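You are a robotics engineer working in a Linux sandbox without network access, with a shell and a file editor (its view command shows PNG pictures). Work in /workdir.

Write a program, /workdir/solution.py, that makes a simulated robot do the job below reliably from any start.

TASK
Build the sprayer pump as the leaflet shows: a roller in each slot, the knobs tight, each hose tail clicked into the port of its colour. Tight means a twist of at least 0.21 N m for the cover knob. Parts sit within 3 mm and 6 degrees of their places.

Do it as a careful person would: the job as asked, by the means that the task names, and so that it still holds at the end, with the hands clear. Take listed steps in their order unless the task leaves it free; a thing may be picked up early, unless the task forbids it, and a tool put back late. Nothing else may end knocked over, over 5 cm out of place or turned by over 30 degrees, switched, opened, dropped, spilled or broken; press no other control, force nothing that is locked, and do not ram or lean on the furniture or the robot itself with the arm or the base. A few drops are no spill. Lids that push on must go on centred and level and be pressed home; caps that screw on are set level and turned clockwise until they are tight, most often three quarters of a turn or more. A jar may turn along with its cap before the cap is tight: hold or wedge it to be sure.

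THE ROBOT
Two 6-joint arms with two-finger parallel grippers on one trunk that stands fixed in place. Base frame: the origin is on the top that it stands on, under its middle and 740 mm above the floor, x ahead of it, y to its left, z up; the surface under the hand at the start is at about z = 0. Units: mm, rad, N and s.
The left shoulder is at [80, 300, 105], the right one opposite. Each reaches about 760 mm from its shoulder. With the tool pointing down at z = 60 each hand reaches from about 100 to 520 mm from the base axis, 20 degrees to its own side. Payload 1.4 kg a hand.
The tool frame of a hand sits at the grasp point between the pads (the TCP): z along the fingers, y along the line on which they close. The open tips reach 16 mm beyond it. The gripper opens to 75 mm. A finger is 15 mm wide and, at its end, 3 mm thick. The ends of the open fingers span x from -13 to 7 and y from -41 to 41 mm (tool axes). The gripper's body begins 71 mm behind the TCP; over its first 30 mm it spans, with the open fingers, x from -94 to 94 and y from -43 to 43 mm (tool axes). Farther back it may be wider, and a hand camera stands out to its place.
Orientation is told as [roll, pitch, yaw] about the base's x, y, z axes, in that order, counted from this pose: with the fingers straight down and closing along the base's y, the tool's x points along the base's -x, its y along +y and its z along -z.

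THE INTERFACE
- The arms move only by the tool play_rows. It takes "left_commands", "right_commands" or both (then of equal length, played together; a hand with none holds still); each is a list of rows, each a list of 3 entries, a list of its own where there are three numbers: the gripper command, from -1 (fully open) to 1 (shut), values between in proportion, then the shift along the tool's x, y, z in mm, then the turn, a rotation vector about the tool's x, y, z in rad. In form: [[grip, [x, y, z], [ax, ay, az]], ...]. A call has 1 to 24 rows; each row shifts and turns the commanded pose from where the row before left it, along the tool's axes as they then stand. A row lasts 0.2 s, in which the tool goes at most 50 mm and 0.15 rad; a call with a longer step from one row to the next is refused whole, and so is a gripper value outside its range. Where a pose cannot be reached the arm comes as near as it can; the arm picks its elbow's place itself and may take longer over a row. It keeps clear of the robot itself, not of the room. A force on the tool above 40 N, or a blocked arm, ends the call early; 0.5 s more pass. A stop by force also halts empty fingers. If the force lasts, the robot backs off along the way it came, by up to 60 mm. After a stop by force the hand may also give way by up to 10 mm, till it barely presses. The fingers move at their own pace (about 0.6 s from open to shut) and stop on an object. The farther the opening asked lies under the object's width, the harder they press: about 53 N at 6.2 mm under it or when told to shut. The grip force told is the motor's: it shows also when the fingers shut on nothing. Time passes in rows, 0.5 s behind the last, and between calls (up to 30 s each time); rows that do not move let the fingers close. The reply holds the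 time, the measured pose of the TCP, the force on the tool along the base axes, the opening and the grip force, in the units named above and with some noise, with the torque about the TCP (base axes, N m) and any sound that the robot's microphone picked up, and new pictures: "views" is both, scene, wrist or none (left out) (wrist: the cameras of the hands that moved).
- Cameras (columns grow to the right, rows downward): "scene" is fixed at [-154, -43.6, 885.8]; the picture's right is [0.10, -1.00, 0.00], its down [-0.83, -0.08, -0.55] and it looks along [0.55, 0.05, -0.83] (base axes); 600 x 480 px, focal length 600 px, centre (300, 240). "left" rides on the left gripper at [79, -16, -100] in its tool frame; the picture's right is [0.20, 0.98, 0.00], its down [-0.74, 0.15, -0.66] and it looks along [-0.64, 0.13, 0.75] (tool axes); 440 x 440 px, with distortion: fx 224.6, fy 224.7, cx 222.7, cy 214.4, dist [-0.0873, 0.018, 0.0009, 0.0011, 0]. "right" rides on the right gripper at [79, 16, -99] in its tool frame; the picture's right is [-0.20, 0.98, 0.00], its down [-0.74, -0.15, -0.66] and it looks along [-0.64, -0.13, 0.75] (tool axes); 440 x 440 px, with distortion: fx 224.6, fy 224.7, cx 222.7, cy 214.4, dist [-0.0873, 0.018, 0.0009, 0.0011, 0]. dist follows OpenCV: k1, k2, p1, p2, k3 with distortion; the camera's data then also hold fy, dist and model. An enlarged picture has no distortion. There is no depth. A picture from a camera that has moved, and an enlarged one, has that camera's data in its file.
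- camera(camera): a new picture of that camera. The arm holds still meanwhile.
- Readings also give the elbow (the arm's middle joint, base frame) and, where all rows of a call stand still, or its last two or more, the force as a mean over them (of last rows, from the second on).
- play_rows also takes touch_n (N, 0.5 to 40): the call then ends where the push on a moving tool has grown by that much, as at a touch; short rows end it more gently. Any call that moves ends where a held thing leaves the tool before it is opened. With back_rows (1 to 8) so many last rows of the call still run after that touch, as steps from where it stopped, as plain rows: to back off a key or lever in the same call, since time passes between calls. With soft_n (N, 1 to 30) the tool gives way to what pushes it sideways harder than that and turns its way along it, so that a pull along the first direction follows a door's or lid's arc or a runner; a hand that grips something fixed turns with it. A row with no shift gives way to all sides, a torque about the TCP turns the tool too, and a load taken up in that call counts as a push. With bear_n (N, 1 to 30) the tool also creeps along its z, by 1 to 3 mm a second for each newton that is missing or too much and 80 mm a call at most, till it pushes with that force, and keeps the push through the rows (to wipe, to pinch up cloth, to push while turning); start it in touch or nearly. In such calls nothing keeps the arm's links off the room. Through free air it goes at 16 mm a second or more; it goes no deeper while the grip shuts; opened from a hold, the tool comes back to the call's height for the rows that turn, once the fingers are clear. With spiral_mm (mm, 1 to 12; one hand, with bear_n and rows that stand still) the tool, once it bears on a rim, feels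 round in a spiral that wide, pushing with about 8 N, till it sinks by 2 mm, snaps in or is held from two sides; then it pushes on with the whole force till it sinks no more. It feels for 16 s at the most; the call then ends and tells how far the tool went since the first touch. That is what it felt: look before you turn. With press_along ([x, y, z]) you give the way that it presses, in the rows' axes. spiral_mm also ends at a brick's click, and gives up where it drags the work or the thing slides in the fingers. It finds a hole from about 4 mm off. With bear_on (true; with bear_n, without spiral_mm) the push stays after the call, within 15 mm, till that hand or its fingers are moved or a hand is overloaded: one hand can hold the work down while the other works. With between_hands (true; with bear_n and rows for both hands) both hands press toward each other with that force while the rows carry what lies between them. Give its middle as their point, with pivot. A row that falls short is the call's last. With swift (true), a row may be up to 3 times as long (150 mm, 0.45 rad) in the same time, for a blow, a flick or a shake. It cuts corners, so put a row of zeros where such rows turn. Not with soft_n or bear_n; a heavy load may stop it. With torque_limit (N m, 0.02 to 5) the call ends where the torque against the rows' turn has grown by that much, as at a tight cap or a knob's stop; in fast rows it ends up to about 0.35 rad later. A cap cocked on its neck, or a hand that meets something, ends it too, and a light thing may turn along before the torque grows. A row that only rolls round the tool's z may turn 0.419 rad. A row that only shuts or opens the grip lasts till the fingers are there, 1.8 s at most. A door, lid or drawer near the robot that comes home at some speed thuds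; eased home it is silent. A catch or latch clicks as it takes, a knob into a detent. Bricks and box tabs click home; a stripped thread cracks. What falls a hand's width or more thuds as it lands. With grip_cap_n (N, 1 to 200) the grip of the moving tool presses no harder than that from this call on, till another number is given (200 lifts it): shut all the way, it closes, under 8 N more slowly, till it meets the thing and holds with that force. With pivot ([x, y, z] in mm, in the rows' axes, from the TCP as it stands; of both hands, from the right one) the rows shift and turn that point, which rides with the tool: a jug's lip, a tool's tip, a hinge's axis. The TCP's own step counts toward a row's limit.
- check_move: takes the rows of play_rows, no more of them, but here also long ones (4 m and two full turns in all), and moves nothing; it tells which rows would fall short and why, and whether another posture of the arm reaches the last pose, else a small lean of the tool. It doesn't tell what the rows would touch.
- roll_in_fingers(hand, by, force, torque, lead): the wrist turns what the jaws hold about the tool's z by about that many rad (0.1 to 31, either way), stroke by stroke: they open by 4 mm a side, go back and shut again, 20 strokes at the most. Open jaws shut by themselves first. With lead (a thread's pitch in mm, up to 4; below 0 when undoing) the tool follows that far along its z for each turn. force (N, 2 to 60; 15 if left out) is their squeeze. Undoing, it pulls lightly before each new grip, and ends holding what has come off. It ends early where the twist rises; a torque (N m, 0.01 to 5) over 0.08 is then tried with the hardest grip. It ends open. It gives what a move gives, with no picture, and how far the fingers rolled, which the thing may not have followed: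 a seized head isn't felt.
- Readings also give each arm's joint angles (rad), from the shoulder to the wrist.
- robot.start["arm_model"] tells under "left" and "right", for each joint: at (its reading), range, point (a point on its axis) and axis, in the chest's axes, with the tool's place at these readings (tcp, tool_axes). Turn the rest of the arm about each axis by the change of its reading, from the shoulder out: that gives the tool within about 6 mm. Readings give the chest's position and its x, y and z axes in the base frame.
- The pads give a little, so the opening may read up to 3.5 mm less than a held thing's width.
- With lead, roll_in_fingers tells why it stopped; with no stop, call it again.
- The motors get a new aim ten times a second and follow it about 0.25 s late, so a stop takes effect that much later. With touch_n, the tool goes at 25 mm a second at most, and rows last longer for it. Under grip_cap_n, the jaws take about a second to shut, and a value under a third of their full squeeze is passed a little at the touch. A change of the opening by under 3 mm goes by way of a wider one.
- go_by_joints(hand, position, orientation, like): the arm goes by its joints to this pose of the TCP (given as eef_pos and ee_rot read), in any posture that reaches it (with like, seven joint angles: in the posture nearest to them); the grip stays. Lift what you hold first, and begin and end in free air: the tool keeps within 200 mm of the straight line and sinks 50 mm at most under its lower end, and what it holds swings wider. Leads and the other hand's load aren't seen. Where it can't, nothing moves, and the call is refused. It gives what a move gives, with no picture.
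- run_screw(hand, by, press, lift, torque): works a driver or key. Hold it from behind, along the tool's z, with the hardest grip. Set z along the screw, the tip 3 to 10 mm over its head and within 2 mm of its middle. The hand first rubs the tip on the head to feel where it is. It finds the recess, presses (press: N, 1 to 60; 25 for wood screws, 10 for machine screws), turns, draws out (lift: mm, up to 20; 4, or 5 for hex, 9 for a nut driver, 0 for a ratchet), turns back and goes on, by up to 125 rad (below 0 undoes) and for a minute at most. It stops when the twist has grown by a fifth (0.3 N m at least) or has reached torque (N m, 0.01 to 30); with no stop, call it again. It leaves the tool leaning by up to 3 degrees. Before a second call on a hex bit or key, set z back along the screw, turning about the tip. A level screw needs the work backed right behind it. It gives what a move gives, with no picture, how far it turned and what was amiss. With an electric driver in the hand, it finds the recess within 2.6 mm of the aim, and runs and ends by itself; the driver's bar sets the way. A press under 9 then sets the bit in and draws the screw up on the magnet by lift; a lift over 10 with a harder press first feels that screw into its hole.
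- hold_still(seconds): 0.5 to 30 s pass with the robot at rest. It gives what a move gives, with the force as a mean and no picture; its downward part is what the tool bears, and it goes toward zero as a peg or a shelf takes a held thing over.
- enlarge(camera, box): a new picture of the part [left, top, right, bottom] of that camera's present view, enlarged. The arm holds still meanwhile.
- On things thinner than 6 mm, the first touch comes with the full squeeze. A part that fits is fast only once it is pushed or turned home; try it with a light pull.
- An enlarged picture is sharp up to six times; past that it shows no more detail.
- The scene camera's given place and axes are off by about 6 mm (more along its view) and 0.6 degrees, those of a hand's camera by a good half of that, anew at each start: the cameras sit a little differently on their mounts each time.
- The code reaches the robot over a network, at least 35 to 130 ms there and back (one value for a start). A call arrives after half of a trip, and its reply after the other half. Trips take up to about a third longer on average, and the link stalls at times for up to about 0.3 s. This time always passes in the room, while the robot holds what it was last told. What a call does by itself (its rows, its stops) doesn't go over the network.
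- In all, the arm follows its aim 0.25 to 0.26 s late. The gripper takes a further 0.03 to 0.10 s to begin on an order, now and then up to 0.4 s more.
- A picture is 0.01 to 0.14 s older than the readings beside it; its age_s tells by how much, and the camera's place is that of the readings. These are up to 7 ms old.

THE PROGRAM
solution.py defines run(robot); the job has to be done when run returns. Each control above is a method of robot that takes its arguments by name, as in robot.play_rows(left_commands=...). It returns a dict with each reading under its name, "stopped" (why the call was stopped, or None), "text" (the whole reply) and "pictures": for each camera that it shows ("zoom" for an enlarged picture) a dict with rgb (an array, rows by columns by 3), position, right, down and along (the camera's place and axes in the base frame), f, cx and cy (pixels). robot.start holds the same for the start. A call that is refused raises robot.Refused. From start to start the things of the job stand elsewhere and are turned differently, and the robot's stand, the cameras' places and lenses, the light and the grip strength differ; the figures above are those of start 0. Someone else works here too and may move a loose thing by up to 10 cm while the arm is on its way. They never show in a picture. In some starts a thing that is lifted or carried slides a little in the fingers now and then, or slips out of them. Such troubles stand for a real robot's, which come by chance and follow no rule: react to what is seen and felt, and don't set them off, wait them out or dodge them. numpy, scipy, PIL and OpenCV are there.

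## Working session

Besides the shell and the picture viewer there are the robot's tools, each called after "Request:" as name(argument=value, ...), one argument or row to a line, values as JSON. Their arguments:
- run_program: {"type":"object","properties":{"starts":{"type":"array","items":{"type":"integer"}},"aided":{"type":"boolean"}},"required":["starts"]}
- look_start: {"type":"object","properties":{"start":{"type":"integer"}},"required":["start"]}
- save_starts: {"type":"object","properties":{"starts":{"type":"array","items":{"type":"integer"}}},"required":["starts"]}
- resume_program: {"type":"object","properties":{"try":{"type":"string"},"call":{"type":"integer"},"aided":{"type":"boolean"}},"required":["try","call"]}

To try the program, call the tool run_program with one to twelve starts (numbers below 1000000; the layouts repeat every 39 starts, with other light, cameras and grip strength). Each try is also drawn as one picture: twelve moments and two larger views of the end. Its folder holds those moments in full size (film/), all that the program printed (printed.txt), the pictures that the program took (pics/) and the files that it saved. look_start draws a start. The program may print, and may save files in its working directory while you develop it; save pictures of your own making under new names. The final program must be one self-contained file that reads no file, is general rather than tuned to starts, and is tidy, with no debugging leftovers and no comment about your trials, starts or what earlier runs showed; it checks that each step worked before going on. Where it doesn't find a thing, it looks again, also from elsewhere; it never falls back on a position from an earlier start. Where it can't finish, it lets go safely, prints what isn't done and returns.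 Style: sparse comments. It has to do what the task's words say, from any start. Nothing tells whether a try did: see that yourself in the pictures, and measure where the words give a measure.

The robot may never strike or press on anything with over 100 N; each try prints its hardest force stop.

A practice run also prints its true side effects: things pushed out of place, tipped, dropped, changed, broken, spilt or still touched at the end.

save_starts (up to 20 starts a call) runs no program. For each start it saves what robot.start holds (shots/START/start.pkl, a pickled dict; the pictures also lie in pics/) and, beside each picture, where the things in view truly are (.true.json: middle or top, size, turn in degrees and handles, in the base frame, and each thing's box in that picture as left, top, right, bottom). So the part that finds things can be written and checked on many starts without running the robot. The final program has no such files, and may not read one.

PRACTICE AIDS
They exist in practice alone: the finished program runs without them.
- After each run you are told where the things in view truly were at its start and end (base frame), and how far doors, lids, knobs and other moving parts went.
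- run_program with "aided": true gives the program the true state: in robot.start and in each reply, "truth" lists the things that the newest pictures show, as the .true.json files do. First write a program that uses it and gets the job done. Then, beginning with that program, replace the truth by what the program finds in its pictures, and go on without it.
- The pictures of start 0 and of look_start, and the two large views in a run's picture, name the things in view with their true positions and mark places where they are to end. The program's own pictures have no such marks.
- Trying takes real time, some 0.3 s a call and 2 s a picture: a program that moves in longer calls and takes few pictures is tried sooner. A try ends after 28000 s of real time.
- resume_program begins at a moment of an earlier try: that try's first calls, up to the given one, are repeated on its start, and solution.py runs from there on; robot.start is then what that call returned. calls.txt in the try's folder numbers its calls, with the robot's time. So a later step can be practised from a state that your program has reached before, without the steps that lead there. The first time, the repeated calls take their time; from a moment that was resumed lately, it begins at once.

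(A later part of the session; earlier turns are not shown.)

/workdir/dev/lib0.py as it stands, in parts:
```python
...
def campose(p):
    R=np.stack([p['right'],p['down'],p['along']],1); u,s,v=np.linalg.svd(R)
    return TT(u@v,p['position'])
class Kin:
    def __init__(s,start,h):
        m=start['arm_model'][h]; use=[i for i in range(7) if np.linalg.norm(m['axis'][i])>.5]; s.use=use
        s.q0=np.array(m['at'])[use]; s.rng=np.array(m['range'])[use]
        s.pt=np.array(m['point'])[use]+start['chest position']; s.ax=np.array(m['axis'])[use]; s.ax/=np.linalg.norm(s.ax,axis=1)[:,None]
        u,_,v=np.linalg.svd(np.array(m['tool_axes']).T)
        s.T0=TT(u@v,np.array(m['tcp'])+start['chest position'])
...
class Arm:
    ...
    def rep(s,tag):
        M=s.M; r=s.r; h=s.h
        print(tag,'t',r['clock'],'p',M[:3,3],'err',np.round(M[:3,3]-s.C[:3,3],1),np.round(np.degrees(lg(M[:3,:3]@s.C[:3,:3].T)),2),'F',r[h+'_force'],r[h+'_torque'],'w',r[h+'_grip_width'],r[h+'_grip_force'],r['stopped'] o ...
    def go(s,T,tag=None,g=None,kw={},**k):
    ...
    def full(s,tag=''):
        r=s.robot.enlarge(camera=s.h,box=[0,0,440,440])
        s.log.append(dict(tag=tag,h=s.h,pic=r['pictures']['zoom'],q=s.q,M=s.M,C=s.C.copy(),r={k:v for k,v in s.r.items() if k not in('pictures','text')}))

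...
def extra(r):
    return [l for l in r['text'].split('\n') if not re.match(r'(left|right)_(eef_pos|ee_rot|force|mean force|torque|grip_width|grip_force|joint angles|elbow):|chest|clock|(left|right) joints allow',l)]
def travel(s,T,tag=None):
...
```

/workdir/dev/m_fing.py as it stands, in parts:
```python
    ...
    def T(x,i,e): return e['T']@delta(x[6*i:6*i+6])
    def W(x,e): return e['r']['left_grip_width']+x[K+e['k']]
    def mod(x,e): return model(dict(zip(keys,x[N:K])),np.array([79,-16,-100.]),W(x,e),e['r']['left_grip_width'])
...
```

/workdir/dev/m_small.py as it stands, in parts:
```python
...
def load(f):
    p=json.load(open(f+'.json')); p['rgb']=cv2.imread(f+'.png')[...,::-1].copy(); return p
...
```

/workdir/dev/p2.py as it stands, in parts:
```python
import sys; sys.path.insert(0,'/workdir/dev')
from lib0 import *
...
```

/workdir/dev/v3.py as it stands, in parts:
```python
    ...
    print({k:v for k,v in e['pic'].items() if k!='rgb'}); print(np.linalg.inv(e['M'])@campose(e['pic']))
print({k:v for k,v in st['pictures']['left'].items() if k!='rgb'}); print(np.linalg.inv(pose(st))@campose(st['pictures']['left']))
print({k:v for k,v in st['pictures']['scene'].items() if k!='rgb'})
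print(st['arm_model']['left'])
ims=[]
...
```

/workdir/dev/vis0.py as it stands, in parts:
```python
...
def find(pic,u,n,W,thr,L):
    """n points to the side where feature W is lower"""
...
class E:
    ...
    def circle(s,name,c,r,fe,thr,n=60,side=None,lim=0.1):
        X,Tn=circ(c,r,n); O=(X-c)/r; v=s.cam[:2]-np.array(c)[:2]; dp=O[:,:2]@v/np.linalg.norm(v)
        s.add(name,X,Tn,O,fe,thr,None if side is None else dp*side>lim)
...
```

```bash
mkdir -p /workdir/src; cd /workdir; cat > src/a_geom.py <<'E'
"""Builds the sprayer pump with the left arm, guided by its hand camera.

All poses are 4x4 matrices in the pump's frame: z up, x from the green port to
the red one, y from the bore towards the yellow post. Lengths are in mm.
"""
from collections import namedtuple

import cv2
import numpy as np
from numpy.linalg import inv, norm
from scipy.optimize import least_squares
from scipy.spatial.transform import Rotation

PI = np.pi
UP = np.array([0.0, 0.0, 1.0])
DOWNWARD = np.diag([-1.0, 1.0, -1.0])


class Failure(Exception):
    pass


# ---------------------------------------------------------------- geometry

def rot(vector):
    return cv2.Rodrigues(np.array(vector, float))[0]


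def frame(place=(0, 0, 0), turn=(0, 0, 0)):
    pose = np.eye(4)
    pose[:3, :3] = turn if np.ndim(turn) == 2 else rot(turn)
    pose[:3, 3] = place
    return pose


def upright(place, yaw=0.0):
    return frame(place, UP * yaw)


def raised(pose, height):
    return frame(UP * height) @ pose


def moved(pose, points):
    return np.asarray(points, float) @ pose[:3, :3].T + pose[:3, 3]


def turn_of(pose):
    return Rotation.from_matrix(pose[:3, :3]).as_rotvec()


def twist_of(pose):
    return np.r_[pose[:3, 3], turn_of(pose)]


def yaw_of(pose):
    return np.arctan2(pose[1, 0], pose[0, 0])


def lean_of(pose):
    return np.arccos(np.clip(pose[2, 2], -1, 1))


def wrap(angle, period=2 * PI):
    return (angle + period / 2) % period - period / 2


def heading(angle):
    return np.stack([np.cos(angle), np.sin(angle), 0 * angle], -1)


def hand_pose(place, yaw, tilt):
    """Fingers down, leaning forward by `tilt`, with the camera trailing."""
    return frame(place, rot(UP * yaw) @ rot([0, -tilt, 0]) @ DOWNWARD)


def distance_to_post(points, eye, post):
    """How near the sight lines from `points` pass an upright cylinder's axis."""
    x, y, _, low, high = post
    rays, start = eye - points, points[:, :2] - (x, y)
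    rise = np.maximum(rays[:, 2], 1e-6)
    first, last = np.maximum((low - points[:, 2]) / rise, 0), (high - points[:, 2]) / rise
    nearest = -(start * rays[:, :2]).sum(1) / ((rays[:, :2] ** 2).sum(1) + 1e-9)
    gap = norm(start + rays[:, :2] * np.clip(nearest, first, last)[:, None], axis=1)
    return np.where(last > first, gap, np.inf)


E
cat > src/b_shapes.py <<'E'
# ---------------------------------------------------------------- shapes

# Weights on log(r, g, b) that are higher inside an edge than outside it.
HUES = dict(any=(0, 0, 0), blue=(-1, 0, 1), warm=(1, 0, -1), red=(1, -1, 0), unred=(-1, 1, 0),
            green=(-.5, 1, -.5), ungreen=(.5, -1, .5), yellow=(.5, .5, -1), dark=(-.33, -.34, -.33))
NEAR, FAR = 1, -1

BOARD, FLOOR, RIM, PORT, STUD = 14.0, 34.6, 66.2, 56.6, 85.0
AXLE = np.array([0.0, -5.0, 0.0])
STUDS = 55 * heading(np.radians([90, 210, 330]))
PORTS = dict(green=np.array([-86.0, 0, 0]), red=np.array([86.0, 0, 0]))


class Outline:
    """The edges of a thing that show from `eye`, in the thing's own frame."""

    def __init__(self, eye):
        self.eye = eye
        self.rows = np.zeros((0, 13))

    def facing(self, points, out):
        sight = (self.eye - points)[..., :2]
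        return (sight * out[..., :2]).sum(-1) / (norm(sight, axis=-1) + 1e-9)

    def add(self, points, along, out, hue, contrast, side=0, beyond=0.0):
        rows = np.zeros((len(points), 13))
        rows[:, :3], rows[:, 3:6], rows[:, 6:9], rows[:, 9:] = points, along, out, (*HUES[hue], contrast)
        if side:
            rows = rows[self.facing(points, rows[:, 6:9]) * side > beyond]
        self.rows = np.vstack([self.rows, rows])

    def ring(self, centre, z, radius, count, *look, span=(0, 2 * PI)):
        angles = span[0] + (np.arange(count) + .5) / count * (span[1] - span[0])
        out = heading(angles)
        self.add(np.r_[centre[:2], z] + radius * out, np.cross(UP, out), out, *look)

    def line(self, start, end, out, count, *look):
        start, step = np.array(start, float), np.subtract(end, start)
        self.add(start + np.outer((np.arange(count) + .5) / count, step), step / norm(step), out, *look)

    def flanks(self, centre, low, high, radius, count, *look):
        sight = self.eye[:2] - centre[:2]
        spread = np.arccos(min(1, radius / norm(sight)))
        for out in heading(np.arctan2(sight[1], sight[0]) + np.array([-spread, spread])):
            foot = np.r_[centre[:2], 0] + radius * out
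            self.line(foot + low * UP, foot + high * UP, out, count, *look)

    def hide(self, post):
        self.rows = self.rows[distance_to_post(self.rows[:, :3], self.eye, post) > post[2]]


MID = np.zeros(3)


def pump_shape(o):
    for hue, port in PORTS.items():
        o.ring(port, 56.44, 14.88, 40, hue, .25, FAR)
        o.ring(port, 56.76, 8.44, 30, 'un' + hue, .25, NEAR)
    for x in (-1, 1):
        o.line((109.1 * x, -30, 22), (109.1 * x, 30, 22), (x, 0, 0), 10, 'blue', .3)
        for y in (-1, 1):
            o.line((55 * x, 49.1 * y, 22), (92 * x, 49.1 * y, 22), (0, y, 0), 6, 'blue', .3)
    o.flanks(STUDS[0], 35, 60, 9.5, 8, 'yellow', .2)
    o.hide((0, 0, 49, 22, RIM))
    o.ring(MID, 66.0, 37.86, 90, 'warm', .2)
    o.ring(MID, 66.4, 47.7, 60, 'blue', .3, FAR, .1)
    for stud in STUDS:
        o.flanks(stud, 75, 82, 4, 5, 'any', .5)
        o.ring(stud, 84.86, 3.18, 14, 'any', .5, FAR, .2)


def empty_pump_shape(o):
    pump_shape(o)
    o.ring(AXLE, FLOOR, 8.56, 30, 'dark', .15)


def rotor_shape(o):
    top, foot, radius, slot = -51.6, -81.9, 32.5, 8.5
    reach, gap = np.sqrt(radius ** 2 - slot ** 2), np.arcsin(slot / radius) + .04
    for angle in np.arange(6) * PI / 3:
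        out, across = heading(angle), heading(angle + PI / 2)
        vane = (angle + gap, angle + PI / 3 - gap)
        o.ring(MID, top, radius, 8, 'any', .3, FAR, span=vane)
        o.ring(MID, foot, radius, 8, 'any', .3, NEAR, .1, span=vane)
        o.ring(24 * out, top, slot, 12, 'any', .3, NEAR, span=(angle + PI / 2, angle + 1.5 * PI))
        for side in (-across, across):
            corner = reach * out + slot * side
            o.line(24 * out + slot * side + top * UP, corner - out + top * UP, -side, 4, 'any', .3, FAR)
            o.line(corner + (foot + 2) * UP, corner + (top - 2) * UP, corner / radius, 6, 'any', .3, NEAR)
    o.hide((0, 0, 9.5, top, 2))
    o.flanks(MID, -48, -3, 8, 14, 'any', .3)
    o.ring(MID, -1, 7.7, 24, 'any', .3, FAR, .1)


def cover_shape(o):
    top, foot = -14.9, -22.95
    for stud, angle in zip(STUDS - AXLE, np.radians([90, 210, 330])):
        edge, ear = (angle + .27, angle + 2 * PI / 3 - .27), (angle - PI / 2, angle + PI / 2)
        o.ring(-AXLE, top, 47.9, 22, 'any', .3, FAR, span=edge)
        o.ring(-AXLE, foot, 47.9, 22, 'any', .3, NEAR, .1, span=edge)
        o.ring(stud, top, 9.9, 14, 'any', .3, FAR, span=ear)
        o.ring(stud, foot, 9.9, 14, 'any', .3, NEAR, .1, span=ear)
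        o.ring(stud, top, 4.72, 16, 'any', .3, NEAR)
    for x in (-1, 1):
        o.line((0, 49.85, top), (10 * x, 31.7, top), (.88 * x, .48, 0), 14, 'yellow', .3)
    o.hide((0, 0, 24.5, top, 0))
    o.ring(MID, 0, 22.9, 44, 'any', .2, FAR)
    o.ring(MID, -.1, 16.3, 60, 'dark', .15)


def bearing_shape(o):
    o.ring(MID, 0, 13.44, 50, 'red', .25)
    o.ring(MID, 0, 10.72, 40, 'unred', .25)
    o.ring(MID, -1.08, 16, 30, 'any', .2, FAR, .1)
    o.ring(MID, -18.8, 16, 30, 'any', .2, NEAR, .2)


def knob_shape(o):
    angles = (np.arange(72) + .5) * PI / 36
    radial, radius = heading(angles), (14 + 1.48 * np.cos(6 * angles))[:, None]
    along = np.cross(UP, radial) * radius - 8.9 * np.sin(6 * angles)[:, None] * radial
    along /= norm(along, axis=1)[:, None]
    out, facing = np.cross(along, UP), o.facing(radial, radial)
    for z, shown, side in ((-1.4, facing < 0, FAR), (-12.6, facing > .4, NEAR)):
        o.add((radius * radial + z * UP)[shown], along[shown], out[shown], 'dark', .2, side, .15)
    o.ring(MID, 0, 5.39, 30, 'warm', .3)
    o.ring(MID, .08, 4.24, 30, 'dark', .3, NEAR, -.3)


def tail_shape(hue):
    def shape(o):
        for out in heading(np.arange(6) * PI / 3):
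            start, end = 12 * out - 5.5 * np.cross(UP, out), 12 * out + 5.5 * np.cross(UP, out)
            o.line(start - 31 * UP, end - 31 * UP, out, 8, hue, .25, FAR, .1)
            o.line(start - 40.5 * UP, end - 40.5 * UP, out, 8, hue, .25, NEAR, .2)
        o.hide((0, 0, 9.5, -31, 0))
        o.ring(MID, 0, 6.86, 40, hue, .25, FAR, .2)
        o.ring(MID, -.5, 5.3, 30, 'dark', .15, NEAR)
        o.flanks(MID, -12, -6, 8.3, 5, hue, .25)
    return shape


def roller_shape(o):
    o.ring(MID, -.8, 7.8, 36, 'dark', -.1, FAR, .1)
    o.flanks(MID, -18, -3, 8, 10, 'dark', -.1)


def finger_shape(width):
    def shape(o):
        for s in (-1, 1):
            def at(x, thickness, z):
                return x, s * (width / 2 + thickness), z
            o.line(at(6, .5, 16), at(6, 1.5, 16), (.8, 0, .6), 4, 'any', .3)
            o.line(at(4.87, 2.79, 13), at(4.86, 5.85, -4), (0, s, 0), 14, 'any', .3)
            o.line(at(5.15, 9.07, -18), at(5.18, 16.22, -35), (0, s, 0), 10, 'any', .3)
            if s * o.eye[1] < width / 2 - 8:
                o.line(at(4, .08, 13.5), at(-2, .08, 13.5), (0, -s, 0), 6, 'any', .3)
                o.line(at(-7.69, -.18, 12), at(-32.8, .98, -15), (0, -s, 0), 14, 'any', .3)
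    return shape


def hand_hulls(width):
    """Convex pieces of the fingers and the gripper's body, in the tool frame."""
    cuts = ((15, -4, 3), (-12, -28, 7.5), (-55, -62, 25))
    hulls = [[(x, s * (width / 2 + t), z) for z, back, thick in cuts[i:i + 2] for x in (5.5, back) for t in (0, thick)]
             for s in (-1, 1) for i in (0, 1)]
    hulls.append([(x, y, z) for x in (-90, 12) for y in (-60, 60) for z in (-52, -100)])
    return [np.array(hull, float) for hull in hulls]


E
cat > src/c_vision.py <<'E'
# ---------------------------------------------------------------- vision

def sample(image, pixels):
    pixels = (pixels - .5).astype(np.float32)
    return cv2.remap(image, pixels[..., 0], pixels[..., 1], cv2.INTER_LINEAR, borderMode=cv2.BORDER_REPLICATE)


class View:
    """An undistorted picture, its camera's pose, and what blocks the sight."""

    def __init__(self, picture, camera, hulls=(), posts=()):
        self.camera, self.posts = camera, list(posts)
        self.focal, self.centre = picture['f'], np.array([picture['cx'], picture['cy']])
        self.rgb = cv2.GaussianBlur(picture['rgb'].astype(np.float32), (0, 0), .8)
        blocked = np.ones(self.rgb.shape[:2], np.uint8)
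        blocked[1:-1, 1:-1] = 0
        for hull in hulls:
            cv2.fillConvexPoly(blocked, cv2.convexHull(self.project(hull).astype(np.int32)), 1)
        self.free = 1 - cv2.dilate(blocked, np.ones((7, 7), np.uint8)).astype(np.float32)

    def project(self, points):
        local = moved(inv(self.camera), points)
        return local[..., :2] / np.maximum(local[..., 2:], 1) * self.focal + self.centre

    def scale(self, pose):
        return self.focal / max(moved(inv(self.camera), pose[:3, 3])[2], 1)

    def outline(self, shape, pose):
        outline = Outline(moved(inv(pose), self.camera[:3, 3]))
        shape(outline)
        rows = outline.rows
        for post in self.posts:
            rows = rows[distance_to_post(moved(pose, rows[:, :3]), self.camera[:3, 3], post) > post[2]]
        return rows

    def match(self, shape, pose, reach):
        """Seeks each visible outline point's edge within `reach` pixels across it."""
        rows = self.outline(shape, pose)
        if len(rows):
            rows = rows[sample(self.free, self.project(moved(pose, rows[:, :3]))[None])[0] > .5]
        if not len(rows):
            return np.zeros((0, 3)), np.zeros((0, 2)), np.zeros((0, 2)), 0
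        points = rows[:, :3]
        pixels, ahead, outside = (self.project(moved(pose, points + .1 * step))
                                  for step in (0, rows[:, 3:6], rows[:, 6:9]))
        normals = (ahead - pixels)[:, ::-1] * (1, -1)
        normals *= (np.sign((normals * (outside - pixels)).sum(1)) / (norm(normals, axis=1) + 1e-12))[:, None]
        offsets = np.arange(-reach - 3, reach + 3.01, .5)
        profile = sample(self.rgb, pixels[:, None] + normals[:, None] * offsets[:, None])
        slope = norm(profile[:, 6:-4] - profile[:, 4:-6], axis=2)
        tint = (np.log(profile + 8) * rows[:, None, 9:12]).sum(2)
        contrast = np.where(rows[:, 9:12].any(1)[:, None], tint[:, :-10] - tint[:, 10:], slope / 10) / rows[:, 12:]
        offsets, mid = offsets[6:-6], slope[:, 1:-1]
        peak = (mid >= slope[:, :-2]) & (mid > slope[:, 2:]) & (contrast[:, 1:-1] > 1)
        merit = peak * np.minimum(contrast[:, 1:-1], 3) * np.sqrt(mid) * np.exp(-(offsets / reach) ** 2)
        best, found = merit.argmax(1), merit.max(1) > 0
        a, b, c = (slope[np.arange(len(best)), best + k] for k in range(3))
        shift = offsets[best] + .25 * np.clip((a - c) / np.minimum(a - 2 * b + c, -1e-6), -1, 1)
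        return points[found], (pixels + normals * shift[:, None])[found], normals[found], len(points)

    def search(self, shape, pose, radius, yaws=(0,)):
        """Slides and turns the shape in its own plane; gives (merit, pose), best first."""
        step = max(2.5 / self.scale(pose), radius / 16)
        steps = np.arange(-(radius // step), radius // step + 1) * step
        grid = np.stack(np.meshgrid(steps, steps, [0.0]), -1).reshape(-1, 3)
        tints = np.log(cv2.GaussianBlur(self.rgb, (0, 0), .4 * step * self.scale(pose)) + 8)
        results = []
        for yaw in yaws:
            turned = pose @ upright(MID, yaw)
            rows = self.outline(shape, turned)
            rows = rows[::1 + len(rows) // 120]
            if len(rows) < 8:
                continue
            shifts = (grid @ pose[:3, :3].T)[:, None]
            inner, outer = (self.project(moved(turned, rows[:, :3] + s * step * rows[:, 6:9]) + shifts) for s in (-1, 1))
            change = sample(tints, inner) - sample(tints, outer)
            contrast = np.where(rows[:, 9:12].any(1), (change * rows[:, 9:12]).sum(2), norm(change, axis=2) / 2)
            free = sample(self.free, (inner + outer) / 2)
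            merit = (np.clip(contrast / (2 * rows[:, 12]), -.3, 1) * free).sum(1) / np.maximum(free.sum(1), .6 * len(rows))
            results.append((merit.max(), frame(shifts[merit.argmax(), 0]) @ turned))
        return sorted(results, key=lambda result: -result[0])


Fit = namedtuple('Fit', 'pose share count')


def fit(sights, prior, spread, start=None, reach=2.5):
    """Refines a pose on (view, shape) pairs. `spread` is the prior's (xy, z, lean, yaw)."""
    pose = prior if start is None else start
    stiffness = np.array(spread, float)[[0, 0, 1, 2, 2, 3]] ** -2.0
    for fraction in (1, .7, .45, .25, 0, 0):
        spans = [max(3, round(fraction * reach * view.scale(pose))) for view, _ in sights]
        matches = [view.match(shape, pose, span) for (view, shape), span in zip(sights, spans)]
        for _ in range(3):
            normal, pull, count = np.diag(stiffness), stiffness * twist_of(inv(prior) @ pose), 0
            for (view, _), (points, pixels, normals, _), span in zip(sights, matches, spans):
                seen = inv(view.camera) @ pose
                local, now = moved(seen, points), view.project(moved(pose, points))
                miss = ((now - pixels) * normals).sum(1)
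                push = np.c_[view.focal * normals, -((now - view.centre) * normals).sum(1)] / local[:, 2:] @ seen[:3, :3]
                slopes = np.c_[push, np.cross(points, push)]
                weights = 1 / (1 + (miss / (.3 * span)) ** 2) ** 2 * min(1, (3 / span) ** 2)
                normal += slopes.T @ (slopes * weights[:, None])
                pull += slopes.T @ (weights * miss)
                count += (np.abs(miss) < 1).sum()
            step = -np.linalg.solve(normal, pull)
            pose = pose @ frame(step[:3], step[3:])
    return Fit(pose, count / max(1, sum(match[3] for match in matches)), count)


E
cat > src/d_arm.py <<'E'
# ---------------------------------------------------------------- arm

def camera_pose(picture):
    axes = np.stack([picture['right'], picture['down'], picture['along']], 1)
    return frame(picture['position'], Rotation.from_matrix(axes).as_matrix())


class Arm:
    """One arm, with a model of where its tool truly is for given joint readings."""

    def __init__(self, robot, hand):
        self.robot, self.hand, self.reply = robot, hand, robot.start
        model, chest = robot.start['arm_model'][hand], np.array(robot.start['chest position'])
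        used = norm(model['axis'], axis=1) > .5
        self.home, self.limits, self.axes, self.points = (
            np.array(model[key], float)[used] for key in ('at', 'range', 'axis', 'point'))
        self.axes /= norm(self.axes, axis=1)[:, None]
        self.points += chest
        self.rest = frame(model['tcp'] + chest, Rotation.from_matrix(np.transpose(model['tool_axes'])).as_matrix())
        self.lens = {key: robot.start['pictures'][hand][key] for key in ('f', 'cx', 'cy', 'dist')}
        self.size = robot.start['pictures'][hand]['rgb'].shape[0]
        self.told_mount = self.mount = inv(self.told()) @ camera_pose(robot.start['pictures'][hand])
        self.base, self.flange = np.eye(4), np.eye(4)
        self.offsets, self.gains, self.middle = np.zeros(6), np.zeros(6), self.home
        self.joints, self.grip = self.home, -1.0
        self.take_stock(True)

    def read(self, name):
        return self.reply[f'{self.hand}_{name}']

    def told(self):
        return frame(self.read('eef_pos'), Rotation.from_euler('xyz', self.read('ee_rot')).as_matrix() @ DOWNWARD)

    def take_stock(self, stopped):
        self.joints = self.solve(self.told(), self.joints, self.chain)
        if stopped:
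            self.aim, self.goal, self.trim = self.told(), self.joints, np.zeros(6)

    def chain(self, joints):
        pose, axes, points = np.eye(4), np.zeros((6, 3)), np.zeros((6, 3))
        for i, angle in enumerate(joints - self.home):
            axes[i], points[i] = pose[:3, :3] @ self.axes[i], moved(pose, self.points[i])
            turn = rot(self.axes[i] * angle)
            pose = pose @ frame(self.points[i] - turn @ self.points[i], turn)
        return pose @ self.rest, axes, points

    def true_chain(self, joints):
        pose, axes, points = self.chain(joints + self.offsets + self.gains * (joints - self.middle))
        return self.base @ pose @ self.flange, axes @ self.base[:3, :3].T, moved(self.base, points)

    def solve(self, target, joints=None, chain=None):
        joints = self.goal if joints is None else joints
        for _ in range(30):
            pose, axes, points = (chain or self.true_chain)(joints)
            miss = np.r_[target[:3, 3] - pose[:3, 3], 200 * turn_of(target @ inv(pose))]
            if np.abs(miss).max() < .005:
                return joints
            slopes = np.c_[np.cross(axes, pose[:3, 3] - points), 200 * axes]
            step = np.linalg.solve(slopes @ slopes.T + 4 * np.eye(6), slopes @ miss)
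            joints = joints + step * min(1, .4 / np.abs(step).max())
        return np.full(6, np.nan)

    def reach(self, target):
        """The joints for a pose, found from a posture that faces it."""
        joints = self.home.copy()
        pose, axes, _ = self.true_chain(joints)
        joints[0] += axes[0, 2] * wrap(self.bearing(target[:3, 3]) - self.bearing(pose[:3, 3]))
        return self.solve(target, joints)

    def can_reach(self, target, margin=.09):
        joints = self.reach(target)
        return bool(np.all((joints > self.limits[:, 0] + margin) & (joints < self.limits[:, 1] - margin)))

    def bearing(self, place):
        away = place - moved(self.base, self.points[0])
        return np.arctan2(away[1], away[0])

    def eased(self, target):
        """The pose, leaning outward just as much as the wrist needs."""
        axis = heading(self.bearing(target[:3, 3]) - PI / 2)
        for lean in np.arange(0, 1, .03):
            pose = frame(target[:3, 3], rot(axis * lean) @ target[:3, :3])
            if self.can_reach(pose):
                return pose
        raise Failure('a place is out of reach')

    @property
    def tool(self):
        return self.true_chain(self.joints)[0]

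    @property
    def width(self):
        return self.read('grip_width')

    def play(self, path, **options):
        """Runs through joint goals, one a row. False if the robot stopped short."""
        if not np.isfinite(path).all():
            raise Failure('a move is out of reach')
        for first in range(0, len(path), 24):
            rows, aim = [], self.aim
            for joints in path[first:first + 24]:
                pose = self.chain(joints + self.trim)[0]
                step, aim = twist_of(inv(aim) @ pose), pose
                rows.append([self.grip, step[:3].tolist(), step[3:].tolist()])
            self.reply = self.robot.play_rows(**{f'{self.hand}_commands': rows}, **options)
            self.aim, self.goal = aim, joints
            stopped = bool(self.reply['stopped']) or 'approached as far as' in self.reply['text']
            self.take_stock(stopped)
            if stopped:
                return False
        return True

    def sweep(self, *targets):
        """Goes through poses by the joints, starting and ending gently."""
        path = [self.goal]
        for target in targets:
            start, end = path[-1], self.reach(target)
            if not np.isfinite(end).all():
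                raise Failure('a place is out of reach')
            poses = [self.chain(joints)[0] for joints in np.linspace(start, end, 7)]
            steps = np.array([twist_of(inv(a) @ b) for a, b in zip(poses, poses[1:])])
            rows = 6 * 1.57 * max(norm(steps[:, :3], axis=1).max() / 40, norm(steps[:, 3:], axis=1).max() / .11)
            path += [start + (end - start) * (1 - np.cos(s)) / 2 for s in np.linspace(0, PI, int(rows) + 2)[1:]]
        self.trim = np.zeros(6)
        return self.play(path + path[-1:])

    def slide(self, target, pace=12.0, **options):
        """Goes straight to a pose, by `pace` mm a row at most."""
        start = self.true_chain(self.goal)[0]
        shift, turn = target[:3, 3] - start[:3, 3], turn_of(inv(start) @ target)
        path = [self.goal]
        for s in np.linspace(0, 1, int(max(norm(shift) / pace, norm(turn) / .08)) + 2)[1:]:
            path.append(self.solve(frame(start[:3, 3] + s * shift, start[:3, :3] @ rot(s * turn)), path[-1]))
        return self.play(path[1:], **options)

    def miss(self, point):
        """How far a point of the tool lags behind its goal."""
        return moved(self.true_chain(self.goal)[0], point) - moved(self.tool, point)

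    def correct(self, shift, point):
        """Shifts the next moves by the three big joints, whose friction matters least."""
        pose, axes, points = self.true_chain(self.joints)
        slopes = np.cross(axes, moved(pose, point) - points)[:3]
        self.trim = np.clip(self.trim + np.r_[np.linalg.solve(slopes.T, shift), 0, 0, 0], -.06, .06)

    def settle(self, point=MID, within=.5, level=True, tries=8):
        for _ in range(2 if level else 0):
            if norm(turn_of(inv(self.tool) @ self.true_chain(self.goal)[0])) > .008:
                self.trim = np.clip(self.trim + self.goal - self.joints, -.06, .06)
                self.play([self.goal])
        for _ in range(tries):
            miss = self.miss(point)
            if norm(miss * (1, 1, .6)) < within:
                return
            self.correct(miss, point)
            self.play([self.goal])

    def open_to(self, width):
        self.grip = float(np.clip(1 - width / 37.5, -1, 1))
        self.play([self.goal] * 3)

    def picture(self, place=None, radius=0):
        """An enlarged picture round a place, or the whole view, and the joints at that time."""
        half, middle = self.size / 2, np.full(2, self.size / 2)
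        if place is not None:
            local = moved(inv(self.tool @ self.mount), place)
            ray, lens = local[:2] / max(local[2], 1), self.lens
            bend = 1 + lens['dist'][0] * min(ray @ ray, 2) + lens['dist'][1] * min(ray @ ray, 2) ** 2
            half = int(np.clip(lens['f'] * radius / max(local[2], 1), 37, half))
            middle = np.clip(lens['f'] * bend * ray + (lens['cx'], lens['cy']), half, self.size - half).round()
        box = [int(edge) for edge in (*(middle - half), *(middle + half))]
        picture = self.robot.enlarge(camera=self.hand, box=box)['pictures']['zoom']
        return picture, self.solve(camera_pose(picture) @ inv(self.told_mount), self.joints, self.chain)

    def view(self, picture, joints, posts=()):
        tool = self.true_chain(joints)[0]
        return View(picture, tool @ self.mount, [moved(tool, hull) for hull in hand_hulls(self.width)], posts)

    def look(self, place=None, radius=0, posts=()):
        return self.view(*self.picture(place, radius), posts)

    def calibrate(self, sightings):
        """Fits the arm's errors to (joints, true camera pose) pairs."""
        self.middle = np.mean([joints for joints, _ in sightings], 0)
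        self.offsets, self.gains, self.flange, self.base = np.zeros(6), np.zeros(6), np.eye(4), np.eye(4)
        joints, camera = sightings[0]
        told = self.chain(joints)[0] @ self.mount @ inv(camera)
        base = inv(upright(told[:3, 3], yaw_of(told)))
        spread = np.r_[[30] * 3, .01, .01, .2, [.06] * 6, [.008] * 6, [1] * 3, [.006] * 3]

        def misses(scaled):
            x = scaled * spread
            self.base, self.flange = base @ frame(x[:3], x[3:6]), frame(x[18:21], x[21:])
            self.offsets, self.gains = x[6:12], x[12:18]
            errors = [twist_of(frame(-RIM * UP) @ self.true_chain(joints)[0] @ self.mount @ inv(camera) @ frame(RIM * UP))
                      for joints, camera in sightings]
            errors = np.array(errors) / np.repeat([.5, .003], 3)
            return np.r_[(errors / (1 + (errors / 4) ** 2) ** .25).ravel(), scaled]

        return misses(least_squares(misses, np.zeros(24), max_nfev=20).x)[:-24].reshape(-1, 6)


E
```

```text
(no output)
```

```bash
cd /workdir; sed -i "s/yellow=(.5, .5, -1), dark=(-.33, -.34, -.33))/yellow=(.5, .5, -1),\n            light=(.33, .34, .33), dark=(-.33, -.34, -.33))/; s/'dark', -.1/'light', .1/" src/b_shapes.py
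cat > src/e_job.py <<'E'
# ---------------------------------------------------------------- the job

# top: its height on the board; depth: how far down the fingertips reach; period: its symmetry;
# bulk: cylinders (radius, low, high) that enclose it. Each frame sits in the middle of the top.
Part = namedtuple('Part', 'name shape top width depth period bulk')
ROTOR = Part('rotor', rotor_shape, 106, 16, 30, PI / 3, ((33, -82, -51), (8.5, -92, 0)))
ROLLER = Part('roller', roller_shape, 45, 16, 11, 0, ((8.5, -31, 0),))
COVER = Part('cover', cover_shape, 51, 46, 11, 2 * PI, ((53, -25, -15), (23.5, -15, 0)))
BEARING = Part('bearing', bearing_shape, 34, 32, 9, 0, ((16.5, -20, 0),))
KNOB = Part('knob', knob_shape, 38, 28, 11, PI / 3, ((16.5, -24, 0),))
TAILS = {hue: Part(f'{hue} hose tail', tail_shape(hue), 72, 16.5, 27, PI / 3, ((14.5, -41, -31), (9, -58, 0)))
         for hue in PORTS}
TIP = 16.0
CLEAR = 135.0


def posts_of(part, pose):
    centres = [moved(pose, UP * (low + high) / 2) for _, low, high in part.bulk]
    return [(x, y, radius + .5, z - (high - low) / 2, z + (high - low) / 2)
            for (x, y, z), (radius, low, high) in zip(centres, part.bulk)]


def park(arm):
    """Lifts the idle hand and swings it to its own side."""
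    foot, bearing = arm.points[0] * (1, 1, 0), arm.bearing(arm.tool[:3, 3])
    arm.sweep(*(arm.eased(hand_pose(foot + 200 * heading(yaw) + 260 * UP, yaw, 0))
                for yaw in (bearing, .35 * np.sign(foot[1]))))


class Job:
    def __init__(self, robot):
        self.robot, self.arm = robot, Arm(robot, 'left')
        self.pump, self.fitted, self.held = np.eye(4), [], None

    def lookout(self, bearing, radius=290, height=200):
        arm = self.arm
        foot = moved(arm.base, arm.points[0]) * (1, 1, 0)
        return arm.eased(hand_pose(foot + radius * heading(bearing) + height * UP, bearing, 0))

    def spot_pump(self, view):
        blue = cv2.GaussianBlur(np.log(view.rgb + 8) @ np.float32(HUES['blue']), (0, 0), 2)
        finds = []
        for level in (.3, .6):
            _, _, stats, centres = cv2.connectedComponentsWithStats(np.uint8((blue > level) * view.free))
            for index in 1 + np.argsort(-stats[1:, cv2.CC_STAT_AREA])[:2]:
                ray = view.camera[:3, :3] @ np.r_[(centres[index] - view.centre) / view.focal, 1]
                if stats[index, cv2.CC_STAT_AREA] > 300 and ray[2] < -.2:
                    place = view.camera[:3, 3] + ray * (40 - view.camera[2, 3]) / ray[2]
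                    finds += view.search(empty_pump_shape, upright(place * (1, 1, 0)), 50, np.arange(48) * PI / 24)[:2]
        return self.best_pump(view, finds)

    @staticmethod
    def best_pump(view, finds):
        fits = [fit([(view, empty_pump_shape)], pose, (10, 10, .06, .1), reach=7)
                for _, pose in sorted(finds, key=lambda find: -find[0])[:3]]
        best = max(fits, key=lambda found: found.count, default=None)
        return best.pose if best and best.share > .55 and best.count > 130 else None

    def find_pump(self):
        arm = self.arm
        for radius in (290, 220):
            for bearing in np.array([-.6, -.2, -1., .2, -1.4]):
                arm.sweep(self.lookout(bearing, radius))
                picture, joints = arm.picture()
                view = arm.view(picture, joints)
                pump = self.spot_pump(view)
                if pump is not None:
                    return arm.calibrate([(joints, inv(pump) @ view.camera)])
        raise Failure('the pump housing was not found')

    def calibrate(self):
        """Looks at the pump from all round, and at the fingertips, to learn the arm's errors."""
        arm, sightings, fingers = self.arm, [], []
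        bearing = arm.bearing(MID)
        for turn, tilt, back, side, height in ((0, .2, 20, 0, 185), (0, .3, 0, 0, 150), (-.6, .15, 10, 50, 150),
                                               (-1.3, .1, 0, 0, 160), (-.7, .3, -30, -50, 170), (0, 0, 60, 0, 135),
                                               (0, .4, -30, 0, 190), (.6, .3, -20, 50, 165), (1.3, .1, 0, 0, 150),
                                               (.6, .1, 20, -50, 140)):
            place = -back * heading(bearing + turn) + side * heading(bearing + PI / 2) + height * UP
            arm.sweep(arm.eased(hand_pose(place, bearing + turn, tilt)))
            picture, joints = arm.picture(45 * UP, 125)
            view = arm.view(picture, joints)
            pump = self.best_pump(view, view.search(empty_pump_shape, np.eye(4), 24, (-.1, 0, .1)))
            if pump is not None:
                pump = fit([(view, empty_pump_shape)], pump, (10, 10, .1, .1), reach=1.5).pose
                sightings.append((joints, inv(pump) @ view.camera))
                arm.calibrate(sightings)
            if turn > 0 or side < 0:
                fingers += [self.finger_sight(width) for width in (20, 75)]
        if len(sightings) < 6:
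            raise Failure('the pump housing was not seen well enough')
        self.find_fingers(fingers)
        for _ in range(2):
            arm.calibrate(sightings)

    def finger_sight(self, width):
        arm = self.arm
        arm.open_to(width)
        picture, _ = arm.picture(arm.tool[:3, 3], 52)
        return View(picture, arm.mount), finger_shape(arm.width)

    def find_fingers(self, sights):
        starts = [view.search(shape, np.eye(4), 9)[0][1] for view, shape in sights]
        best = max((fit(sights, np.eye(4), (4, 4, .005, .005), start, 2) for start in starts), key=lambda found: found.count)
        if best.share > .4:
            self.arm.mount = inv(best.pose) @ self.arm.mount


E
cat > build.sh <<'E'
#!/bin/bash
cd /workdir; cat src/*.py > dev/core.py
E
chmod +x build.sh; ./build.sh
cat > dev/dbg.py <<'E'
"""dev hooks: logging, overlays, checkpoints"""
import sys, os, pickle, time, copy, numpy as np, cv2
sys.path.insert(0,'/workdir/dev')
import core; from core import *
np.set_printoptions(suppress=True,precision=2,linewidth=200)
LOG=None; NP=[0]; SAVE=True
def say(*a):
    global LOG
    if LOG is None: LOG=open('dbg.txt','a')
    print(*a,file=LOG,flush=True)
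class Counter:
    def __init__(s,r): s.r=r; s.n=0; s.start=r.start; s.Refused=r.Refused
    def __getattr__(s,k):
        f=getattr(s.r,k)
        def g(**kw):
            s.n+=1; return f(**kw)
        return g
def tw(T):
    t=twist_of(T); return '[%.2f %.2f %.2f | %.2f %.2f %.2f]'%(*t[:3],*np.degrees(t[3:]))
def pl(T):
    return '(%.2f %.2f %.2f yaw %.1f lean %.2f %.2f)'%(*T[:3,3],np.degrees(yaw_of(T)),*np.degrees(T[:2,2]))
def overlay(view,items,s=1):
    im=getattr(view,'raw',view.rgb); im=cv2.resize(np.clip(im[...,::-1],0,255).astype(np.uint8),None,fx=s,fy=s,interpolation=cv2.INTER_CUBIC)
    for shape,pose in items:
        rows=view.outline(shape,pose)
        if not len(rows): continue
        u=view.project(moved(pose,rows[:,:3])); u=u[sample(view.free,u[None])[0]>.5] 
        pts,pix,n,_=view.match(shape,pose,3); g=view.project(moved(pose,pts)); g=g[np.abs(((g-pix)*n).sum(1))<1]
        for U,c in((u,(255,0,255)),(g,(0,255,255))):
            for p in U*s-.5: cv2.circle(im,(int(p[0]*8),int(p[1]*8)),6,c,-1,cv2.LINE_AA,3)
    return im
_vi=core.View.__init__
def vi(s,picture,*a,**k):
    _vi(s,picture,*a,**k); s.raw=picture['rgb']; s.pic=picture; s.args=(a,k); NP[0]+=1; s.id=NP[0]; s.items={}
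    if SAVE:
        os.makedirs('v',exist_ok=True); pickle.dump((picture,a,k),open('v/%03d.pkl'%s.id,'wb')); cv2.imwrite('v/%03d.jpg'%s.id,s.raw[...,::-1])
core.View.__init__=vi
_fit=core.fit
def nm(shape): return shape.__qualname__.split('_shape')[0]
def fit(sights,prior,spread,start=None,reach=2.5):
    f=_fit(sights,prior,spread,start,reach); v,shape=sights[0]
    if SAVE:
        say('  fit v%d'%v.id,nm(shape),pl(f.pose),'d',tw(inv(prior)@f.pose),'share %.2f n %d'%(f.share,f.count))
        for v,shape in sights:
            if not(nm(shape) in v.items and v.items[nm(shape)][2]>f.count*1.1):
                v.items[nm(shape)]=(shape,f.pose,f.count); cv2.imwrite('v/%03d.jpg'%v.id,overlay(v,[x[:2] for x in v.items.values()]),[1,92])
    return f
core.fit=fit
import re
def extra(r): return [l for l in r['text'].split('\n') if not re.match(r'(left|right)_(eef_pos|ee_rot|force|mean force|torque|grip_width|grip_force|joint angles|elbow):|chest|clock|(left|right) joints allow',l)]
_play=core.Arm.play
def play(s,path,**k):
    ok=_play(s,path,**k); G=s.true_chain(s.goal)[0]; T=s.tool
    f=lambda v:' '.join('%5.1f'%x for x in v)
    say('%4d %6.1f n%-2d'%(s.robot.n,s.reply['clock'],len(path)),'at',f(T[:3,3]),'lag',f(T[:3,3]-G[:3,3]),'|',f(np.degrees(turn_of(T@inv(G)))),'F',f(s.base[:3,:3]@s.read('force')),'Tz %.2f'%s.read('torque')[2],'w',s.width,s.read('grip_force'),'' if ok else 'STOP',*extra(s.reply),k or '')
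    return ok
core.Arm.play=play
_cal=core.Arm.calibrate
def cal(s,S):
    r=_cal(s,S); say('  cal',len(S),'rms',r.std(0)*np.repeat([.5,.17],3),'off',np.degrees(s.offsets),'gain',s.gains*100,'flange',tw(s.flange),'pump in base',pl(inv(s.base))); s.S=S; return r
core.Arm.calibrate=cal
def checkpoint(job,name):
    r=job.robot; job.robot=job.arm.robot=None
    pickle.dump((job,r.n,NP[0]),open(f'ck_{name}.pkl','wb')); job.robot=job.arm.robot=r; say('CHECKPOINT',name,'call',r.n); print('ck',name,r.n)
def restore(robot,path):
    job,n,NP[0]=pickle.load(open(path,'rb')); r=Counter(robot); r.n=n; job.robot=job.arm.robot=r; return job
TP=inv(upright((365.8,44.2,0),np.radians(-135)))
def truth(r):
    for t in r.get('truth',[]) if isinstance(r.get('truth'),list) else r.get('truth',{}).get('things',[]):
        if t['name'] not in('lid','spray can','ear defenders'): say('   T',t['name'],moved(TP,t['centre']).round(1),'yaw',round(t['yaw']+135,1),'tilt',t['tilt'],t['foot_top_z'])
E
cat > solution.py <<'E'
import sys; sys.path.insert(0,'/workdir/dev')
from dbg import *
def run(robot):
    robot=Counter(robot); t=time.time()
    park(Arm(robot,'right'))
    job=Job(robot); job.find_pump(); job.calibrate()
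    say('mount',tw(inv(job.arm.told_mount)@job.arm.mount),job.arm.mount[:3,3])
    checkpoint(job,'cal')
    arm=job.arm; b0=yaw_of(arm.base)
    for b in (.1,-.3,-.7,-1.1,-1.5):
        arm.sweep(job.lookout(b+b0)); v=arm.look(moved(arm.tool@arm.mount,(0,-42,100)),54); say('survey',v.id)
    print(time.time()-t,time.process_time())
E
```

```text
(no output)
```

Request:
run_program(
  starts=[0,1,5],
  aided=true,
)

```text
start 0: the program ran to its end; ended at 87 s after 49 calls; force stops 0; side effects: none; picture: runs/011_start0/film.png
truly, at the start (base frame, mm): rotor middle [537.0, 134.0, 60.0], turned -135.0 degrees; roller middle [527.0, 258.0, 30.0], turned -135.0 degrees; roller middle [491.0, 223.0, 30.0], turned -135.0 degrees; roller middle [456.0, 187.0, 30.0], turned -135.0 degrees; roller middle [490.0, 295.0, 30.0], turned -135.0 degrees; roller middle [455.0, 260.0, 30.0], turned -135.0 degrees; roller middle [419.0, 224.0, 30.0], turned -135.0 degrees; pump cover middle [261.0, -140.0, 39.0], turned -135.0 degrees; bearing middle [329.0, 166.0, 24.0], turned -135.0 degrees; cover knob middle [202.0, -4.0, 26.0], turned -135.0 degrees; cover knob middle [158.0, -47.0, 26.0], turned -135.0 degrees; cover knob middle [114.0, -91.0, 26.0], turned -135.0 degrees; green hose tail middle [279.0, 117.0, 43.0], turned -135.0 degrees; red hose tail middle [237.0, 74.0, 43.0], turned -135.0 degrees; lid middle [315.0, -428.0, 173.0], turned -135.0 degrees; spray can middle [315.0, -428.0, 89.0], turned -135.0 degrees
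truly, at the end (base frame, mm): rotor middle [537.0, 134.0, 60.0], turned -135.0 degrees; roller middle [527.0, 258.0, 30.0], turned -135.0 degrees; roller middle [491.0, 223.0, 30.0], turned -135.0 degrees; roller middle [456.0, 187.0, 30.0], turned -135.0 degrees; roller middle [490.0, 295.0, 30.0], turned -135.0 degrees; roller middle [455.0, 260.0, 30.0], turned -135.0 degrees; roller middle [419.0, 224.0, 30.0], turned -135.0 degrees; pump cover middle [261.0, -140.0, 39.0], turned -135.0 degrees; bearing middle [329.0, 166.0, 24.0], turned -135.0 degrees; cover knob middle [202.0, -4.0, 26.0], turned -135.0 degrees; cover knob middle [158.0, -47.0, 26.0], turned -135.0 degrees; cover knob middle [114.0, -91.0, 26.0], turned -135.0 degrees; lid middle [315.0, -428.0, 173.0], turned -135.0 degrees; spray can middle [315.0, -428.0, 89.0], turned -135.0 degrees; ear defenders middle [159.0, -499.0, 41.0], turned -155.0 degrees; pump body middle [370.0, 40.0, 49.0], turned -135.0 degrees
ck cal 39
134.7460527420044 29.384909336

start 1: the program ran to its end; ended at 94 s after 49 calls; force stops 0; side effects: none; picture: runs/011_start1/film.png
truly, at the start (base frame, mm): rotor middle [537.0, 134.0, 60.0], turned -135.0 degrees; roller middle [527.0, 258.0, 30.0], turned -135.0 degrees; roller middle [491.0, 223.0, 30.0], turned -135.0 degrees; roller middle [456.0, 187.0, 30.0], turned -135.0 degrees; roller middle [490.0, 295.0, 30.0], turned -135.0 degrees; roller middle [455.0, 260.0, 30.0], turned -135.0 degrees; roller middle [419.0, 224.0, 30.0], turned -135.0 degrees; pump cover middle [261.0, -140.0, 39.0], turned -135.0 degrees; bearing middle [329.0, 166.0, 24.0], turned -135.0 degrees; cover knob middle [202.0, -4.0, 26.0], turned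 -135.0 degrees; cover knob middle [158.0, -47.0, 26.0], turned -135.0 degrees; cover knob middle [114.0, -91.0, 26.0], turned -135.0 degrees; green hose tail middle [279.0, 117.0, 43.0], turned -135.0 degrees; lid middle [315.0, -428.0, 173.0], turned -135.0 degrees; spray can middle [315.0, -428.0, 89.0], turned -135.0 degrees; ear defenders middle [159.0, -499.0, 41.0], turned -155.0 degrees
truly, at the end (base frame, mm): rotor middle [537.0, 134.0, 60.0], turned -135.0 degrees; roller middle [527.0, 258.0, 30.0], turned -135.0 degrees; roller middle [491.0, 223.0, 30.0], turned -135.0 degrees; roller middle [456.0, 187.0, 30.0], turned -135.0 degrees; roller middle [490.0, 295.0, 30.0], turned -135.0 degrees; roller middle [455.0, 260.0, 30.0], turned -135.0 degrees; roller middle [419.0, 224.0, 30.0], turned -135.0 degrees; pump cover middle [261.0, -140.0, 39.0], turned -135.0 degrees; bearing middle [329.0, 166.0, 24.0], turned -135.0 degrees; cover knob middle [202.0, -4.0, 26.0], turned -135.0 degrees; cover knob middle [158.0, -47.0, 26.0], turned -135.0 degrees; cover knob middle [114.0, -91.0, 26.0], turned -135.0 degrees; green hose tail middle [279.0, 117.0, 43.0], turned -135.0 degrees; lid middle [315.0, -428.0, 173.0], turned -135.0 degrees; spray can middle [315.0, -428.0, 89.0], turned -135.0 degrees; ear defenders middle [159.0, -499.0, 41.0], turned -155.0 degrees
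ck cal 39
144.8378427028656 32.244592937

start 5: the program ran to its end; ended at 91 s after 49 calls; force stops 0; side effects: none; picture: runs/011_start5/film.png
truly, at the start (base frame, mm): rotor middle [537.0, 134.0, 60.0], turned -135.0 degrees; roller middle [527.0, 258.0, 30.0], turned -135.0 degrees; roller middle [491.0, 223.0, 30.0], turned -135.0 degrees; roller middle [456.0, 187.0, 30.0], turned -135.0 degrees; roller middle [490.0, 295.0, 30.0], turned -135.0 degrees; roller middle [455.0, 260.0, 30.0], turned -135.0 degrees; roller middle [419.0, 224.0, 30.0], turned -135.0 degrees; pump cover middle [261.0, -140.0, 39.0], turned -135.0 degrees; bearing middle [329.0, 166.0, 24.0], turned -135.0 degrees; cover knob middle [202.0, -4.0, 26.0], turned -135.0 degrees; cover knob middle [158.0, -47.0, 26.0], turned -135.0 degrees; cover knob middle [114.0, -91.0, 26.0], turned -135.0 degrees; green hose tail middle [279.0, 117.0, 43.0], turned -135.0 degrees; lid middle [315.0, -428.0, 173.0], turned -135.0 degrees; spray can middle [315.0, -428.0, 89.0], turned -135.0 degrees; pump body middle [370.0, 40.0, 49.0], turned -135.0 degrees
truly, at the end (base frame, mm): rotor middle [537.0, 134.0, 60.0], turned -135.0 degrees; roller middle [527.0, 258.0, 30.0], turned -135.0 degrees; roller middle [491.0, 223.0, 30.0], turned -135.0 degrees; roller middle [456.0, 187.0, 30.0], turned -135.0 degrees; roller middle [490.0, 295.0, 30.0], turned -135.0 degrees; roller middle [455.0, 260.0, 30.0], turned -135.0 degrees; roller middle [419.0, 224.0, 30.0], turned -135.0 degrees; pump cover middle [261.0, -140.0, 39.0], turned -135.0 degrees; bearing middle [329.0, 166.0, 24.0], turned -135.0 degrees; cover knob middle [202.0, -4.0, 26.0], turned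 -135.0 degrees; cover knob middle [158.0, -47.0, 26.0], turned -135.0 degrees; cover knob middle [114.0, -91.0, 26.0], turned -135.0 degrees; green hose tail middle [279.0, 117.0, 43.0], turned -135.0 degrees; lid middle [315.0, -428.0, 173.0], turned -135.0 degrees; spray can middle [315.0, -428.0, 89.0], turned -135.0 degrees; ear defenders middle [159.0, -499.0, 41.0], turned -155.0 degrees
ck cal 39
137.05817985534668 29.406537353
```

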